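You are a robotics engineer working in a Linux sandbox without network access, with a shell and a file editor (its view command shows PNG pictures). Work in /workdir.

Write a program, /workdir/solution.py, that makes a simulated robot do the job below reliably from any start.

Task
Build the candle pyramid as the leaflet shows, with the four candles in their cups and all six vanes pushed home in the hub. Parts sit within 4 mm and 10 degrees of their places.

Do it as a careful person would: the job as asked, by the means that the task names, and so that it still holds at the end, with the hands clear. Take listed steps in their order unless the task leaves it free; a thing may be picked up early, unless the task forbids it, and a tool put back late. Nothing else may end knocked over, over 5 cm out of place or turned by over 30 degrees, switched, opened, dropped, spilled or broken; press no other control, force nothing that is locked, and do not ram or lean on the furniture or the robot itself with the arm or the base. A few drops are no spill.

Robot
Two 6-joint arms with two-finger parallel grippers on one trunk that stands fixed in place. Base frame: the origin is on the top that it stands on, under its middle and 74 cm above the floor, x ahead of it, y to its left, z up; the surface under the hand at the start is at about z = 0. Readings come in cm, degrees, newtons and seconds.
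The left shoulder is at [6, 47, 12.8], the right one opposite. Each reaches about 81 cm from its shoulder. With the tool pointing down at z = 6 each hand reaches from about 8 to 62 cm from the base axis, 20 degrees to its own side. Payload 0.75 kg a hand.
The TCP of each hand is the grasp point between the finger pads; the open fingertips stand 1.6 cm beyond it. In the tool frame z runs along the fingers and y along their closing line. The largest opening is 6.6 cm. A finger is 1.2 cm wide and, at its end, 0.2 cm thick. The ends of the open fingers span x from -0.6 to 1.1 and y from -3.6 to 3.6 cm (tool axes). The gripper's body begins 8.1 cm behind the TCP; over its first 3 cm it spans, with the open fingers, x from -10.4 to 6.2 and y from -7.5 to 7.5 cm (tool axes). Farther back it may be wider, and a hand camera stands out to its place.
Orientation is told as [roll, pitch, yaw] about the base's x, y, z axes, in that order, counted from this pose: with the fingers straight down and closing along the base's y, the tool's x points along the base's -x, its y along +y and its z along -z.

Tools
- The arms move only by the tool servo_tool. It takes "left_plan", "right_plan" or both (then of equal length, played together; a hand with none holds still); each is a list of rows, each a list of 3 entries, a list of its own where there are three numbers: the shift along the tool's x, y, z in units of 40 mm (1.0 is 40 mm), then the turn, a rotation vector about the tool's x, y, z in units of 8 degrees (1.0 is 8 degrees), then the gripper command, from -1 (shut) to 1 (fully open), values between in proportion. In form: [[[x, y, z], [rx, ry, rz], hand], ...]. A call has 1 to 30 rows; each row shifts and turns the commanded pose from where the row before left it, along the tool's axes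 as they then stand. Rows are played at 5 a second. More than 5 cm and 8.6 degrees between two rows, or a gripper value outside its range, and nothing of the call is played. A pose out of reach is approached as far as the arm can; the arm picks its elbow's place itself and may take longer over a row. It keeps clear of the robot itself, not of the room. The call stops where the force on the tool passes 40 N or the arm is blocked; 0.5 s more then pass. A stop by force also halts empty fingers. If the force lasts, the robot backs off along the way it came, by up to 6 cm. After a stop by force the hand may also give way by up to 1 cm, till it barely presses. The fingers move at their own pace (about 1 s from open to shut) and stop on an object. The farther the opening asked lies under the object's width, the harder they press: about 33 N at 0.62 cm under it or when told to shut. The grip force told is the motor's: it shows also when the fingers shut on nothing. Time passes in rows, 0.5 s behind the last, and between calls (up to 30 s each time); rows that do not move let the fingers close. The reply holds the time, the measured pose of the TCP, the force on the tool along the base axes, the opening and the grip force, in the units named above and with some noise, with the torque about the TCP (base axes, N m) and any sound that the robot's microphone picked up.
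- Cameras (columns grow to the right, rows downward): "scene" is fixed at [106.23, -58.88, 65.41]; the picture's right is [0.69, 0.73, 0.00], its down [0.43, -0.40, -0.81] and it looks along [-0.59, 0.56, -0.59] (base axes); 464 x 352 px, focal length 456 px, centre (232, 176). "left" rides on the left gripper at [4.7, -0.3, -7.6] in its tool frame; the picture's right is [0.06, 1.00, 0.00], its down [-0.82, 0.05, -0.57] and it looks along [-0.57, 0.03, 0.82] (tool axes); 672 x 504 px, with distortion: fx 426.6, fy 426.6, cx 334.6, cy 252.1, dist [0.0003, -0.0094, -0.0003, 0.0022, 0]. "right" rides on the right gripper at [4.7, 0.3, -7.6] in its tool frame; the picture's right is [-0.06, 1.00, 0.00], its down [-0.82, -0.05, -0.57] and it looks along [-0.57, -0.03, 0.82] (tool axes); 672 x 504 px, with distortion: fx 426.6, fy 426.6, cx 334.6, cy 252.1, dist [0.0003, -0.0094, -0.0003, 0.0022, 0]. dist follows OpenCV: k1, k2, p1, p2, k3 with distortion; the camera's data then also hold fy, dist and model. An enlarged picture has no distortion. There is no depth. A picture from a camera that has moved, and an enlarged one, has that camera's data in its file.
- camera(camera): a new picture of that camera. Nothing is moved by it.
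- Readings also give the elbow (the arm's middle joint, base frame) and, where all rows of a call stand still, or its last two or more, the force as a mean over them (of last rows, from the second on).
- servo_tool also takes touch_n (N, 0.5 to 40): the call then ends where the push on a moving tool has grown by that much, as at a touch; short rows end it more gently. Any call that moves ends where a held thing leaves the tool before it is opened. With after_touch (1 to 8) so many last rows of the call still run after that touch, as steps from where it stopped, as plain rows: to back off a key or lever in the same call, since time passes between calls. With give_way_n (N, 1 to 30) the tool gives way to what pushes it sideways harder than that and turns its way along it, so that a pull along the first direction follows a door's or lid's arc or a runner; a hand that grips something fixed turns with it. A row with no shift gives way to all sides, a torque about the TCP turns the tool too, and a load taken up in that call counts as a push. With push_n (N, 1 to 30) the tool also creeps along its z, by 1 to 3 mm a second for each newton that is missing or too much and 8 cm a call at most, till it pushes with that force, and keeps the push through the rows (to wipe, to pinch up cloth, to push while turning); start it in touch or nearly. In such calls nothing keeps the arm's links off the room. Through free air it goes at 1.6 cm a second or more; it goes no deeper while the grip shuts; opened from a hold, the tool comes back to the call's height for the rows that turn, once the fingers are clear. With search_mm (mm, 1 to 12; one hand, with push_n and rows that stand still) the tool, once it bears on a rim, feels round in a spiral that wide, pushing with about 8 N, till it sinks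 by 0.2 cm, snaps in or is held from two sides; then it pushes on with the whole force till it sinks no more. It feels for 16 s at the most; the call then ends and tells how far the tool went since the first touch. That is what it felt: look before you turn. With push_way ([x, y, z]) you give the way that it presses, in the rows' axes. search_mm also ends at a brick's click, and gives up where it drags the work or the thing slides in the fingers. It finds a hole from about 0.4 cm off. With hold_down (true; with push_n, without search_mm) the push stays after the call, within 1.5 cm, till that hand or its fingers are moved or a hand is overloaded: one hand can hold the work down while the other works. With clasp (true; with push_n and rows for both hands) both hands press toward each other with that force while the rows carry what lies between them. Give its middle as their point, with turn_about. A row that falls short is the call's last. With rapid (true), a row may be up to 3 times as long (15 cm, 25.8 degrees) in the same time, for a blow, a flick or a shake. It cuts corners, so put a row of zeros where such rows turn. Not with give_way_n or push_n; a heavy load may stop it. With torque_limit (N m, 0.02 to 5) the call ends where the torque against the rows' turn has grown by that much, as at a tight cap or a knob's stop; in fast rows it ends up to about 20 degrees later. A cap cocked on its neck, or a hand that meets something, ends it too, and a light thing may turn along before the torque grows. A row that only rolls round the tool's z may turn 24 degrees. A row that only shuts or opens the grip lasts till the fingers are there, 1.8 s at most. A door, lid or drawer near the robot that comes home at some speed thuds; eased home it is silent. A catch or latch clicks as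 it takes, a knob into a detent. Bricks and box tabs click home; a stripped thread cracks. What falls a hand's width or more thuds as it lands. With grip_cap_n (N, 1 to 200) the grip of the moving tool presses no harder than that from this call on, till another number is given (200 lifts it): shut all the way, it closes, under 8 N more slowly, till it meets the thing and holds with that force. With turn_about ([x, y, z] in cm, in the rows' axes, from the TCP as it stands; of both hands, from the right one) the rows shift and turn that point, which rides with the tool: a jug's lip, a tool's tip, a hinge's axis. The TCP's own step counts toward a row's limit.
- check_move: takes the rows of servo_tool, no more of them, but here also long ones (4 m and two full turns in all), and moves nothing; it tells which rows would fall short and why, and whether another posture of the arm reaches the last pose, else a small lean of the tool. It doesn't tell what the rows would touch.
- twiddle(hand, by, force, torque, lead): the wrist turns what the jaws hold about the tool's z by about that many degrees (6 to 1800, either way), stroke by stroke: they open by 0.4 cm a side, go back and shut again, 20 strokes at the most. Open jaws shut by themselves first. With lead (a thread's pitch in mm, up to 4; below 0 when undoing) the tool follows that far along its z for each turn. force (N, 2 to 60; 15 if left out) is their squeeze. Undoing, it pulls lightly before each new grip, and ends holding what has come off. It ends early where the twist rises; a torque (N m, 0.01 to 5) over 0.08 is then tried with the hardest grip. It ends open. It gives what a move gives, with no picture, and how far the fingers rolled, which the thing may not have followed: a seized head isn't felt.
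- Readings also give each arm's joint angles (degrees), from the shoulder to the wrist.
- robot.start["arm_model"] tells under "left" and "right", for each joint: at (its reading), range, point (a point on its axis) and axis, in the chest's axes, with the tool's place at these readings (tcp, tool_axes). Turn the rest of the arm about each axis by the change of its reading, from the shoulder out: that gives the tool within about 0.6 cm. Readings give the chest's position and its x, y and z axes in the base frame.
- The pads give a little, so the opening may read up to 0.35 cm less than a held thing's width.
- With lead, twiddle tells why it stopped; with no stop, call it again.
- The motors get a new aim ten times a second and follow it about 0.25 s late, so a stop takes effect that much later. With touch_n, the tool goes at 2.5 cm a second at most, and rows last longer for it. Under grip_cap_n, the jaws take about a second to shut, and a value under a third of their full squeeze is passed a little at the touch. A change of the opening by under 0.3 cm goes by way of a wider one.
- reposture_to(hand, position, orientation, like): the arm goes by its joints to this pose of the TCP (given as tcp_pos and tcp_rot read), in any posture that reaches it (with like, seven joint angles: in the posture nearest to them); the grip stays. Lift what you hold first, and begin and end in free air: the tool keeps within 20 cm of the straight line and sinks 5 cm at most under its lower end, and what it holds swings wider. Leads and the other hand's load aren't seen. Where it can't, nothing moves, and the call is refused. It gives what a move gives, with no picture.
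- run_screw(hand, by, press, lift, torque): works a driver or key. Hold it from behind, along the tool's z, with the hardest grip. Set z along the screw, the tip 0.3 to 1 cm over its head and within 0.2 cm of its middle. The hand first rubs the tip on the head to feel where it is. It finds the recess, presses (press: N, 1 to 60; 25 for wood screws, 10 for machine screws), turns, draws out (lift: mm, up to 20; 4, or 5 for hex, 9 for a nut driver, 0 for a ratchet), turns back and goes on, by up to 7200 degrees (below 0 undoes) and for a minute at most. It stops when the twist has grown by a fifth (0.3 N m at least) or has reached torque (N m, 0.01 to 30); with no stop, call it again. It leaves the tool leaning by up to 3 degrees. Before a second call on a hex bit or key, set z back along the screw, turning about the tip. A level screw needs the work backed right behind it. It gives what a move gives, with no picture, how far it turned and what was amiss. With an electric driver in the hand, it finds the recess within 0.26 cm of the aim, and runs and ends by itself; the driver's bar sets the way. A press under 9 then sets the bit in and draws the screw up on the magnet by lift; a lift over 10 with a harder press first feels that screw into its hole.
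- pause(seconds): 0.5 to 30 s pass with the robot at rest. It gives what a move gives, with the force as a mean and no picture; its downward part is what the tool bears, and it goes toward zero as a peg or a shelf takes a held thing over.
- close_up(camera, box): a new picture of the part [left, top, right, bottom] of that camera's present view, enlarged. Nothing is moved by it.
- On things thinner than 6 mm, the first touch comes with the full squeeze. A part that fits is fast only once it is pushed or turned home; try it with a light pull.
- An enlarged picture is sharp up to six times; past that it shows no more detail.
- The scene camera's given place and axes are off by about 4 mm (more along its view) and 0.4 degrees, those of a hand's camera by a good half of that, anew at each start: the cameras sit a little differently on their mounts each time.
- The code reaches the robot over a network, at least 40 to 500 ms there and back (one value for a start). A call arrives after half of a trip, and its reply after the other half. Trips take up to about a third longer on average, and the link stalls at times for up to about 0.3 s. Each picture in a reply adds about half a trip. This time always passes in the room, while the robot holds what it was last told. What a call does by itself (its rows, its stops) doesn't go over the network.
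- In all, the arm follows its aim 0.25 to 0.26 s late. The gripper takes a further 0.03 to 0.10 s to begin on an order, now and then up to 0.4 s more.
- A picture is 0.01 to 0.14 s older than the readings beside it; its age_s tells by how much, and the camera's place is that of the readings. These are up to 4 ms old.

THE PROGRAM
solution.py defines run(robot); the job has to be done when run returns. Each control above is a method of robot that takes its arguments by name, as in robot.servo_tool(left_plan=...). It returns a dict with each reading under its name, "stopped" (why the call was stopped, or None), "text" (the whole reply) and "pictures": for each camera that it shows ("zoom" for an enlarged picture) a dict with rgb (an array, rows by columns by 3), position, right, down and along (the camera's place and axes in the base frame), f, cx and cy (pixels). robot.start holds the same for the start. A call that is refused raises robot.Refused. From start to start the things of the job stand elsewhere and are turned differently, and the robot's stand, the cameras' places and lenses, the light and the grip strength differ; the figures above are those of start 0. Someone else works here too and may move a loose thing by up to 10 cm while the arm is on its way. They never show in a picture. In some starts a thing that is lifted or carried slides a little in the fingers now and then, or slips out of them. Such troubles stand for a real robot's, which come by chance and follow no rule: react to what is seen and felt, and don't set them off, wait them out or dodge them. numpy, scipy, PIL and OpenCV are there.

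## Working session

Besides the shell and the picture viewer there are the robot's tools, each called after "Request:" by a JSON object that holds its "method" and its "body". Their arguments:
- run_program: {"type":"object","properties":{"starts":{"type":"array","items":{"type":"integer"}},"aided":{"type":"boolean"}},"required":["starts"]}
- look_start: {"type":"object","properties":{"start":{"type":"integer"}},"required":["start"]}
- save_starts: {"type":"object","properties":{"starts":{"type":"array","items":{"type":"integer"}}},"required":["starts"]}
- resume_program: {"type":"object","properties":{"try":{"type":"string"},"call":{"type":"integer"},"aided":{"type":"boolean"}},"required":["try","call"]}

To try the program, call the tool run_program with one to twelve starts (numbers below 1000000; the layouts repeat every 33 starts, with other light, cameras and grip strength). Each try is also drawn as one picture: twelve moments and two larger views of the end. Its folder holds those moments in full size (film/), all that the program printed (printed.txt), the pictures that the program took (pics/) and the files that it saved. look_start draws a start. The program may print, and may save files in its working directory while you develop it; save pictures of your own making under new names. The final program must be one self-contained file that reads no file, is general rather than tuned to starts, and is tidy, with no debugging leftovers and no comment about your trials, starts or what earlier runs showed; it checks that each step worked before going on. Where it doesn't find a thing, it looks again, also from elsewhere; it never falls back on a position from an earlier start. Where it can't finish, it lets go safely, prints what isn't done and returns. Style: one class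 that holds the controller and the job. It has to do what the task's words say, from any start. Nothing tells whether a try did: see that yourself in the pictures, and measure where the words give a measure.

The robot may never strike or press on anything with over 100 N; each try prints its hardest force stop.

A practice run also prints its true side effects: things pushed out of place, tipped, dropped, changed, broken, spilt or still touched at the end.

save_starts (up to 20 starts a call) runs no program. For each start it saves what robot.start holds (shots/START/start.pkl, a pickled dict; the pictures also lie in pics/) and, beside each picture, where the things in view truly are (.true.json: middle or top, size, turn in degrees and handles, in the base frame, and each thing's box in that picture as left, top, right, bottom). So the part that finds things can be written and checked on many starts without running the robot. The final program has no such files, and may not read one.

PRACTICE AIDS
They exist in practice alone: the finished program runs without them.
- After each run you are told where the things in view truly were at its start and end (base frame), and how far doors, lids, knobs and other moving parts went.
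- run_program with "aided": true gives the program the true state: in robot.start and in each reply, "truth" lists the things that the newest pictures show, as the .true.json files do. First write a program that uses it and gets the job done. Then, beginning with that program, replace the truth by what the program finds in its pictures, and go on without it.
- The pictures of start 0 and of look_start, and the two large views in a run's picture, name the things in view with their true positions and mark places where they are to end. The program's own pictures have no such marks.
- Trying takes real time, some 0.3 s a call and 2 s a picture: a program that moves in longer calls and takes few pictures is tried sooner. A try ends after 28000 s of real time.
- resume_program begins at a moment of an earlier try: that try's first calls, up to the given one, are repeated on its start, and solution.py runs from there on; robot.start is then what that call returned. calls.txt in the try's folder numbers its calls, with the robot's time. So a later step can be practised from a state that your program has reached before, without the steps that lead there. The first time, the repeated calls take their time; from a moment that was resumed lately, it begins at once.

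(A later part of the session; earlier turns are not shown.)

Request:
{"method": "run_program", "body": {"starts": [0,3,7,19,2], "aided": true}}

```text
start 0: the program ran to its end; ended at 1504 s after 863 calls; force stops 0; side effects: none; picture: runs/026_start0/film.png
truly, at the start (base frame, cm): pyramid foot middle [48.0, -2.0, 2.9], turned 90.0 degrees; tree turntable middle [62.0, -19.8, 3.8], turned 80.0 degrees; turned post middle [53.2, -33.5, 2.2], turned 29.0 degrees; turned post middle [58.2, -33.4, 2.2], turned 29.0 degrees; pyramid yoke middle [64.5, 5.7, 2.0], turned 121.0 degrees; brass shaft middle [47.2, -29.0, 2.6], turned -180.0 degrees; small beeswax candle middle [40.3, -38.1, 4.3], turned 90.0 degrees; small beeswax candle middle [40.2, -33.3, 4.3], turned 90.0 degrees; small beeswax candle middle [40.2, -28.5, 4.3], turned 90.0 degrees; small beeswax candle middle [40.2, -23.7, 4.3], turned 90.0 degrees; vane hub middle [40.6, -16.6, 4.4], turned 90.0 degrees; pyramid vane middle [44.1, 11.5, 2.1], turned 90.0 degrees; pyramid vane middle [44.1, 17.7, 2.1], turned 90.0 degrees; pyramid vane middle [44.0, 23.9, 2.1], turned 90.0 degrees; pyramid vane middle [44.0, 30.1, 2.1], turned 90.0 degrees; pyramid vane middle [58.1, 17.8, 2.1], turned 90.0 degrees
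truly, at the end (base frame, cm): pyramid foot middle [48.0, -2.0, 2.9], turned 90.0 degrees; tree turntable middle [48.0, -2.0, 5.4], turned 91.0 degrees; turned post middle [48.0, 4.1, 10.0], turned 90.0 degrees; turned post middle [48.1, -8.3, 10.0], turned 0.0 degrees; pyramid yoke middle [48.0, -2.1, 16.1], turned 90.0 degrees; brass shaft middle [48.0, -2.0, 11.5], turned 74.0 degrees; small beeswax candle middle [43.4, -6.8, 5.9], turned -105.0 degrees; small beeswax candle middle [52.7, -6.6, 5.9], turned -96.0 degrees; small beeswax candle middle [43.3, 2.6, 5.9], turned -54.0 degrees; small beeswax candle middle [52.6, 2.6, 5.9], turned 157.0 degrees; vane hub middle [42.2, -13.8, 4.4], turned 90.0 degrees; pyramid vane middle [44.1, 11.5, 2.1], turned 90.0 degrees; pyramid vane middle [44.1, 17.7, 2.1], turned 90.0 degrees; pyramid vane middle [44.0, 23.9, 2.1], turned 90.0 degrees; pyramid vane middle [44.0, 30.1, 2.1], turned 90.0 degrees; pyramid vane middle [58.1, 17.8, 2.1], turned 90.0 degrees
Not done: hub, vane, vane, vane, vane, vane, vane. Last trouble: the hub cannot be seen well enough at its seat.

start 3: the program ran to its end; ended at 1397 s after 911 calls; force stops 0; side effects: none; picture: runs/026_start3/film.png
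truly, at the start (base frame, cm): pyramid foot middle [48.1, -6.3, 2.9], turned 10.0 degrees; tree turntable middle [64.9, -29.3, 3.8], turned -116.0 degrees; turned post middle [52.5, -36.8, 2.2], turned 75.0 degrees; turned post middle [57.5, -36.9, 2.2], turned 75.0 degrees; pyramid yoke middle [66.1, 0.4, 2.0], turned -118.0 degrees; brass shaft middle [46.6, -32.2, 2.6], turned 179.0 degrees; small beeswax candle middle [39.4, -41.2, 4.3], turned 89.0 degrees; small beeswax candle middle [39.5, -36.4, 4.3], turned 89.0 degrees; small beeswax candle middle [39.6, -31.6, 4.3], turned 89.0 degrees; small beeswax candle middle [39.6, -26.8, 4.3], turned 89.0 degrees; vane hub middle [33.0, -31.6, 3.0], turned 94.0 degrees; pyramid vane middle [44.3, 8.3, 2.1], turned 89.0 degrees; pyramid vane middle [44.4, 14.5, 2.1], turned 89.0 degrees; pyramid vane middle [44.4, 20.7, 2.1], turned 89.0 degrees; pyramid vane middle [44.5, 26.9, 2.1], turned 89.0 degrees; pyramid vane middle [58.4, 14.3, 2.1], turned 89.0 degrees
truly, at the end (base frame, cm): pyramid foot middle [48.1, -6.3, 2.9], turned 10.0 degrees; tree turntable middle [48.1, -6.3, 5.4], turned -170.0 degrees; turned post middle [54.2, -5.3, 10.0], turned 10.0 degrees; turned post middle [42.0, -7.3, 10.0], turned 101.0 degrees; pyramid yoke middle [48.1, -6.3, 16.1], turned -171.0 degrees; brass shaft middle [48.1, -6.3, 11.5], turned 108.0 degrees; small beeswax candle middle [44.3, -11.6, 5.9], turned -36.0 degrees; small beeswax candle middle [42.7, -2.4, 5.9], turned 166.0 degrees; small beeswax candle middle [51.9, -0.9, 5.9], turned 174.0 degrees; small beeswax candle middle [53.5, -10.1, 5.9], turned 156.0 degrees; vane hub middle [32.6, -31.1, 3.0], turned 94.0 degrees; pyramid vane middle [52.1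, 10.4, 2.0], turned 93.0 degrees; pyramid vane middle [44.4, 14.5, 2.1], turned 89.0 degrees; pyramid vane middle [44.4, 20.7, 2.1], turned 89.0 degrees; pyramid vane middle [44.5, 26.9, 2.1], turned 89.0 degrees; pyramid vane middle [58.4, 14.3, 2.1], turned 89.0 degrees
Not done: hub, vane, vane, vane, vane, vane, vane. Last trouble: the hub cannot be seen well enough at its seat.

start 7: the program ran to its end; ended at 1634 s after 871 calls; force stops 0; side effects: none; picture: runs/026_start7/film.png
truly, at the start (base frame, cm): pyramid foot middle [47.7, 1.7, 2.9], turned 90.0 degrees; tree turntable middle [63.9, -16.7, 3.8], turned -167.0 degrees; turned post middle [52.6, -29.9, 2.2], turned 40.0 degrees; turned post middle [57.6, -29.9, 2.2], turned 40.0 degrees; pyramid yoke middle [64.2, -2.7, 2.0], turned 133.0 degrees; brass shaft middle [46.7, -25.3, 2.6], turned 180.0 degrees; small beeswax candle middle [39.6, -34.3, 4.3], turned 90.0 degrees; small beeswax candle middle [39.6, -29.5, 4.3], turned 90.0 degrees; small beeswax candle middle [39.6, -24.7, 4.3], turned 90.0 degrees; small beeswax candle middle [39.7, -19.9, 4.3], turned 90.0 degrees; vane hub middle [43.8, -11.5, 4.4], turned 86.0 degrees; pyramid vane middle [44.0, 15.2, 2.1], turned 90.0 degrees; pyramid vane middle [44.0, 21.4, 2.1], turned 90.0 degrees; pyramid vane middle [44.0, 27.6, 2.1], turned 90.0 degrees; pyramid vane middle [44.0, 33.8, 2.1], turned 90.0 degrees; pyramid vane middle [58.0, 21.3, 2.1], turned 90.0 degrees
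truly, at the end (base frame, cm): pyramid foot middle [47.8, 1.7, 2.9], turned 90.0 degrees; tree turntable middle [47.8, 1.7, 5.4], turned -90.0 degrees; turned post middle [47.8, 7.9, 10.0], turned 89.0 degrees; turned post middle [47.8, -4.5, 10.0], turned 90.0 degrees; pyramid yoke middle [47.8, 1.8, 16.1], turned 90.0 degrees; brass shaft middle [47.8, 1.7, 11.5], turned 24.0 degrees; small beeswax candle middle [43.1, -3.0, 5.9], turned -9.0 degrees; small beeswax candle middle [52.5, -3.0, 5.9], turned -89.0 degrees; small beeswax candle middle [43.2, 6.4, 5.9], turned -156.0 degrees; small beeswax candle middle [52.5, 6.3, 5.9], turned 58.0 degrees; vane hub middle [41.9, -10.3, 4.4], turned 90.0 degrees; pyramid vane middle [44.0, 15.2, 2.1], turned 90.0 degrees; pyramid vane middle [44.0, 21.4, 2.1], turned 90.0 degrees; pyramid vane middle [44.0, 27.6, 2.1], turned 90.0 degrees; pyramid vane middle [44.0, 33.8, 2.1], turned 90.0 degrees; pyramid vane middle [58.0, 21.3, 2.1], turned 90.0 degrees
Not done: hub, vane, vane, vane, vane, vane, vane. Last trouble: the hub cannot be seen well enough at its seat.

start 19: the program ran to its end; ended at 1450 s after 846 calls; force stops 0; side effects: none; picture: runs/026_start19/film.png
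truly, at the start (base frame, cm): pyramid foot middle [53.7, -7.6, 2.9], turned 148.0 degrees; tree turntable middle [67.3, -33.7, 3.8], turned 53.0 degrees; turned post middle [54.0, -36.5, 2.2], turned 151.0 degrees; turned post middle [59.0, -36.5, 2.2], turned 151.0 degrees; pyramid yoke middle [68.4, -4.7, 2.0], turned 91.0 degrees; brass shaft middle [48.0, -32.0, 2.6], turned 180.0 degrees; small beeswax candle middle [41.0, -41.0, 4.3], turned 90.0 degrees; small beeswax candle middle [41.0, -36.2, 4.3], turned 90.0 degrees; small beeswax candle middle [41.0, -31.4, 4.3], turned 90.0 degrees; small beeswax candle middle [41.0, -26.6, 4.3], turned 90.0 degrees; vane hub middle [32.1, -31.5, 3.0], turned 20.0 degrees; pyramid vane middle [45.2, 8.5, 2.1], turned 90.0 degrees; pyramid vane middle [45.2, 14.7, 2.1], turned 90.0 degrees; pyramid vane middle [45.2, 20.9, 2.1], turned 90.0 degrees; pyramid vane middle [45.2, 27.1, 2.1], turned 90.0 degrees; pyramid vane middle [59.2, 14.7, 2.1], turned 90.0 degrees
truly, at the end (base frame, cm): pyramid foot middle [53.7, -7.6, 2.9], turned 148.0 degrees; tree turntable middle [53.8, -7.6, 5.4], turned -31.0 degrees; turned post middle [48.5, -4.3, 10.0], turned 58.0 degrees; turned post middle [59.0, -11.0, 10.0], turned 57.0 degrees; pyramid yoke middle [53.7, -7.6, 16.1], turned 148.0 degrees; brass shaft middle [53.8, -7.6, 11.5], turned 85.0 degrees; small beeswax candle middle [60.2, -6.2, 5.9], turned 167.0 degrees; small beeswax candle middle [47.3, -9.1, 5.9], turned 101.0 degrees; small beeswax candle middle [52.3, -1.2, 5.9], turned 79.0 degrees; small beeswax candle middle [55.2, -14.0, 5.9], turned 74.0 degrees; vane hub middle [43.3, -17.1, 4.4], turned 0.0 degrees; pyramid vane middle [45.2, 8.5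, 2.1], turned 90.0 degrees; pyramid vane middle [45.2, 14.7, 2.1], turned 90.0 degrees; pyramid vane middle [45.2, 20.9, 2.1], turned 90.0 degrees; pyramid vane middle [45.2, 27.1, 2.1], turned 90.0 degrees; pyramid vane middle [59.2, 14.7, 2.1], turned 90.0 degrees
Not done: shaft, hub, vane, vane, vane, vane, vane, vane. Last trouble: the hub cannot be seen well enough at its seat.

start 2: the program ran to its end; ended at 770 s after 495 calls; force stops 0; side effects: none; picture: runs/026_start2/film.png
truly, at the start (base frame, cm): pyramid foot middle [50.5, 7.4, 2.9], turned 175.0 degrees; tree turntable middle [66.0, -12.1, 3.8], turned 108.0 degrees; turned post middle [59.0, -25.5, 2.2], turned 16.0 degrees; turned post middle [64.0, -25.4, 2.2], turned 16.0 degrees; pyramid yoke middle [67.3, 6.1, 2.0], turned 90.0 degrees; brass shaft middle [53.0, -21.0, 2.6], turned -180.0 degrees; small beeswax candle middle [46.0, -30.0, 4.3], turned 90.0 degrees; small beeswax candle middle [46.0, -25.2, 4.3], turned 90.0 degrees; small beeswax candle middle [46.0, -20.4, 4.3], turned 90.0 degrees; small beeswax candle middle [45.9, -15.6, 4.3], turned 90.0 degrees; vane hub middle [37.5, -29.3, 2.4], turned -81.0 degrees; pyramid vane middle [50.0, 19.5, 2.1], turned 90.0 degrees; pyramid vane middle [50.0, 25.7, 2.1], turned 90.0 degrees; pyramid vane middle [49.9, 31.9, 2.1], turned 90.0 degrees; pyramid vane middle [49.9, 38.1, 2.1], turned 90.0 degrees; pyramid vane middle [64.0, 25.8, 2.1], turned 90.0 degrees
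truly, at the end (base frame, cm): pyramid foot middle [50.6, 7.5, 2.9], turned 175.0 degrees; tree turntable middle [50.7, 7.5, 5.4], turned 176.0 degrees; turned post middle [56.8, 7.0, 10.0], turned 77.0 degrees; turned post middle [44.5, 8.0, 10.0], turned 86.0 degrees; pyramid yoke middle [50.7, 7.5, 16.1], turned 175.0 degrees; brass shaft middle [48.8, -4.9, 1.8], turned -83.0 degrees; small beeswax candle middle [46.0, -30.0, 4.3], turned 90.0 degrees; small beeswax candle middle [46.0, -25.2, 4.3], turned 90.0 degrees; small beeswax candle middle [46.0, -20.4, 4.3], turned 90.0 degrees; small beeswax candle middle [45.9, -15.6, 4.3], turned 90.0 degrees; vane hub middle [37.5, -29.3, 2.4], turned -81.0 degrees; pyramid vane middle [50.0, 19.5, 2.1], turned 90.0 degrees; pyramid vane middle [50.0, 25.7, 2.1], turned 90.0 degrees; pyramid vane middle [49.9, 31.9, 2.1], turned 90.0 degrees; pyramid vane middle [49.9, 38.1, 2.1], turned 90.0 degrees; pyramid vane middle [64.0, 25.8, 2.1], turned 90.0 degrees
Not done: yoke, shaft, candle, candle, candle, candle, hub, vane, vane, vane, vane, vane, vane. Last trouble: the shaft does not lie in the fingers as it should.
```

```bash
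cd /workdir; cat /tmp/seq.txt | cut -c1-200; for s in 0 3 7 19 2; do echo == $s; grep -E "TROUBLE|CRASH|LOST|TEXT|route is|review" runs/026_start$s/log.txt | cut -c1-170 | head -9; grep STEP runs/026_start$s/log.txt | tail -1; done
```

```text
2 yoL6>k26 tuR3 poR3 poR2 yoL1k0 shR3 caR0> caL3 caR0> caL3 caR1 caR0 huR1 vaL0 vaL0 -70 vaL0 vaL2 -70 vaL1 -70 vaL1 52s 
3 yoR3>k0 tuR0 poR2 poR2 yoR1k0 shR3 caR0> caL0 caR0 caR2 caR0 huR1 vaL0 -60 vaL0 -60 vaL0 -60 vaL0 -60 vaL0 -50 vaL1 70s 
4 yoR6>k0 tuR1 poR2 poR2 yoR2k0 shR3 caR2> caL0 caR2 caR0 caR0 huR1 vaL0 vaL0 -70 vaL0 -60 vaL0 vaL0 -70 vaL2 90s 
5 yoL13>k48 tuR1 poR2 poR2 yoL1k0 shR3 caL4 caR3 caR2 caR0 huL1 vaL0 vaL0 vaL2 -70 vaL1 -70 vaL1 -60 vaL1 60s 
6 tuR0 poR2 poR2 yoR2k0 shR3 caR0> caL2 caR3 caR2 caR0 huR1 vaL0 vaL0 -70 vaL0 vaL2 -70 vaL1 -70 vaL1 58s 
7 tuR0 poR2 poR2 yoL5k10 shR3 caR0> caL2 caR1 caR1 caR0 huR1 vaL0 vaL1 -60 vaL0 -60 vaL1 -60 vaL0 -60 vaL0 46s 
8 yoR7>k33 tuR0 poR2 poR2 yoR1k0 shR3 caR1> caL2 caR0 caR1 caR0 TROUBLE:no hand can bring the hub to its seat TROUBLE:no hand can bring the hub to its seat TROUBLE:no hand can bring the hub to its sea
9 yoL7>k33 tuR0 poR2 poR2 yoL1k0 shR3 caR0> caL1 caR0> caL1 caR0 caR0 huR1 vaL0 vaL1 -70 vaL0 vaL2 -70 vaL1 -70 vaL0 58s 
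10 tuR2* poR2 poR2 yoR5>k10 yoR2k0 shR3 caL3 caR4 caR2 caR0 huL1 vaL0 vaL1 vaL1 -70 vaL1 -70 vaL1 -70 vaL0 61s 
11 tuR1 poR2 poR2 yoL5k18 shR3 caR0> caL2 caR2 caR2 caR0 huR1 vaL0 vaL0 -60 vaL0 -60 vaL1 -60 vaL0 -60 vaL0 52s 
12 yoL7>k33 tuR2 poR4* poR2 yoL2k0 shR3 caR0> caL3 caR0> caL1 caR3 caR0 huR1 vaL0 -40 vaL0 -60 vaL1 -60 vaL0 -60 vaL0 -60 vaL0 66s 
13 tuR0 poR2 poR2 yoL2k0 shR3 caR0> caL2 caR1 caR2 caR0 huR1 vaL0 vaL1 -60 vaL0 -60 vaL1 -60 vaL0 -60 vaL0 49s 
14 tuR0 poR2 poR2 yoR5k18 shR3 caL4 caR3 caR2 caR0 huR1 vaL0 vaL0 vaL2 -70 vaL1 -70 vaL1 -70 vaL1 44s 
15 tuR2 poR2 poR2 yoL4>k0 yoR5k10 shR3 caR1> caL2 caR1> caL3 caR0 caR0 huL1 vaL0 vaL1 -60 vaL0 -70 vaL0 -50 vaL0 -70 vaL2 78s 
16 tuR2 poR2 poR2 yoL0k0 shR3 caL2 caR0> caL2 caR0 caR0 huL1 vaL0 vaL0 vaL2 +70 vaL0 +70 vaL0 +70 vaL0 41s 
17 tuR0 poR2 poR2 yoL3k0 shR3 caL3 caR3 caR1 caR0 huR1 vaL0 vaL1 vaL2 -70 vaL1 -70 vaL1 -70 vaL0 44s 
18 yoL6>k18 tuR0 poR2 poR2 yoL2k0 shR3 caR0> caL2 caR0 caR1 caR0 huR1 vaL0 +60 vaL0 +60 vaL0 +70 vaL1 vaL2 +70 vaL2 45s 
20 yoR9>k33 tuR2 poR2 poR2 yoR1k0 shR3 caR7 caR2 caR1 caR0 huR1 vaL1 -60 vaL1 -60 vaL1 -60 vaL1 -60 vaL1 -60 vaL2 51s 
21 yoL6>k33 tuR1 poR2 poR2 yoL1k0 shR3 caR0> caL2 caR2 caR2 caR0 huR1 vaL0 vaL0 -70 vaL0 vaL0 -70 vaL1 -70 vaL1 55s 
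22 yoL6>k33 tuR2 poR2 poR2 yoL0k0 shR3 caL3 caR0> caL0 caR0 caR0 huR1 vaL0 vaL0 vaL1 +70 vaL0 +70 vaL0 +70 vaL0 45s 
23 yoR5>k18 tuR1 poR2 poR2 yoR2k0 shR3 caR0> caL1 caR0 caR2 caR0 huR1 vaL1 +60 vaL1 +60 vaL1 +60 vaL1 +60 vaL1 +60 vaL2 57s 
25 tuR1 poR2 poR2 yoL1k0 shR3 caL4 (route4s) caR2 caR2 caR0 huL1 vaL0 vaL0 -70 vaL0 vaL2 -70 vaL1 -70 vaL1 48s 
26 tuR1 poR2 poR2 yoL3k10 shR3 caR0> caL0 caR0> caL0 caR0 caR0 huR1 vaL0 vaL0 vaL1 +70 vaL0 +70 vaL0 +70 vaL0 57s 
27 tuR2 poR2 poR3 yoR0k0 shR3 caR7> caL1 caR0 TROUBLE:no hand can bring the candle to its seat TROUBLE:no hand can bring the candle to its seat TROUBLE:no hand can bring the candle to its seat TROUBLE
28 tuR1 poR3 poR2 TROUBLE:no hand can bring the yoke to its seat TROUBLE:no hand can bring the yoke to its seat TROUBLE:no hand can bring the yoke to its seat TROUBLE:no hand can bring the yoke to its
29 tuR1 poR2 poR2 yoL3k10 shR3 caL2 caR3 caR2 caR0 huR1 vaL0 vaL1 vaL1 -70 vaL1 -70 vaL1 -70 vaL0 47s 
30 tuR0 poR2 poR2 TROUBLE:no hand can bring the yoke to its seat TROUBLE:no hand can bring the yoke to its seat TROUBLE:no hand can bring the yoke to its seat TROUBLE:no hand can bring the yoke to its
31 tuR0 poR2 poR2 yoL3k10 shR3 caL4 caR1 caR1 caR0 huR1 vaL0 vaL0 -70 vaL0 vaL0 -70 vaL1 -70 vaL1 34s 
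32 yoL7>k33 tuR2 poR2 poR2 yoL1k0 shR3 caR0> caL2 caR2 caR2 caR0 huR1 vaL0 vaL0 -70 vaL0 vaL3 -70 vaL1 -70 vaL1 66s 
== 0
[178 291s] TROUBLE the yoke cannot be seen well enough at its seat
[255 433s] TROUBLE the shaft cannot be seen well enough at its seat
[559 983s] TROUBLE the hub cannot be seen well enough at its seat
[598 1048s] TROUBLE the hub cannot be seen well enough at its seat
[654 1145s] TROUBLE the hub cannot be seen well enough at its seat
[693 1208s] TROUBLE the hub cannot be seen well enough at its seat
[755 1311s] TROUBLE the hub cannot be seen well enough at its seat
[794 1375s] TROUBLE the hub cannot be seen well enough at its seat
[851 1474s] TROUBLE the hub cannot be seen well enough at its seat
[851 1474s] STEP 9 cpu 187 real 2996
== 3
[452 731s] TROUBLE the candle cannot be seen well enough at its seat
[471 754s] LOST vane [44.86  8.2   2.09]
[578 919s] TROUBLE the hub cannot be seen well enough at its seat
[630 994s] TROUBLE the hub cannot be seen well enough at its seat
[711 1108s] TROUBLE the hub cannot be seen well enough at its seat
[768 1187s] TROUBLE the hub cannot be seen well enough at its seat
[845 1303s] TROUBLE the hub cannot be seen well enough at its seat
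[887 1361s] TROUBLE the hub cannot be seen well enough at its seat
[910 1390s] STEP 9 cpu 190 real 2941
== 7
[208 394s] TROUBLE the shaft cannot be seen well enough at its seat
[302 560s] route is hard left 1 [0.59 1.21] 12
[461 876s] TROUBLE the candle cannot be seen well enough at its seat
[488 935s] TROUBLE the candle cannot be seen well enough at its seat
[560 1071s] LOST hub [ 44.31 -11.42   7.38]
[560 1071s] TROUBLE the hub slipped out of the fingers
[561 1072s] TEXT servo_tool stopped in row 1 (right hand): the held thing left the tool; the commanded pose is now the measured one stopped in row 1 (right hand): the hel
[561 1072s] TROUBLE a move was stopped: stopped in row 1 (right hand): the held thing left the tool; the commanded pose is now the measured one
[676 1265s] TROUBLE the hub cannot be seen well enough at its seat
[869 1624s] STEP 9 cpu 189 real 3006
== 19
[133 262s] TROUBLE no hand can bring the yoke to its seat
[524 959s] TROUBLE the hub cannot be seen well enough at its seat
[563 1017s] TROUBLE the hub cannot be seen well enough at its seat
[622 1106s] TROUBLE the hub cannot be seen well enough at its seat
[665 1170s] TROUBLE the hub cannot be seen well enough at its seat
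[725 1261s] TROUBLE the hub cannot be seen well enough at its seat
[768 1322s] TROUBLE the hub cannot be seen well enough at its seat
[833 1418s] TROUBLE the hub cannot be seen well enough at its seat
[833 1418s] STEP 9 cpu 219 real 2744
== 2
[176 263s] LOST yoke [63.91 14.38  4.88]
[176 263s] TROUBLE the yoke slipped out of the fingers
[177 264s] TEXT servo_tool stopped in row 1 (left hand): the held thing left the tool; the commanded pose is now the measured one stopped in row 1 (left hand): the held t
[177 264s] TROUBLE a move was stopped: stopped in row 1 (left hand): the held thing left the tool; the commanded pose is now the measured one
[294 431s] TROUBLE the shaft cannot be seen well enough at its seat
[323 479s] TROUBLE the shaft cannot be seen well enough at its seat
[371 553s] TROUBLE the shaft cannot be seen well enough at its seat
[424 643s] TROUBLE the shaft cannot be seen well enough at its seat
[453 692s] TROUBLE the shaft cannot be seen well enough at its seat
[493 761s] STEP 4 cpu 139 real 1504
```

```bash
cd /workdir; ls; wc -l src/*; cat build.sh
```

```text
__pycache__
build.sh
exp
m.png
m2.png
m_scene.png
mont.py
pics
resume.txt
runs
shots
solution.py
src
src_v1
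start0
tr.py
   247 src/a_geom.py
    88 src/a_kin.py
   292 src/a_parts.py
   190 src/b_view.py
   214 src/c_fit.py
   162 src/d_state.py
   249 src/e_look.py
   188 src/f_plan.py
   149 src/g_move.py
   125 src/h_find.py
   200 src/i_hand.py
   210 src/j_job.py
     8 src/z_run.py
  2322 total
#!/bin/bash
# build.sh RUNFILE : dev build
cd /workdir; (echo "import os; os.environ['OPENBLAS_NUM_THREADS']='1'"; cat src/[a-y]_*.py exp/dev.py $1) > solution.py; python3 -m py_compile solution.py && echo built
```

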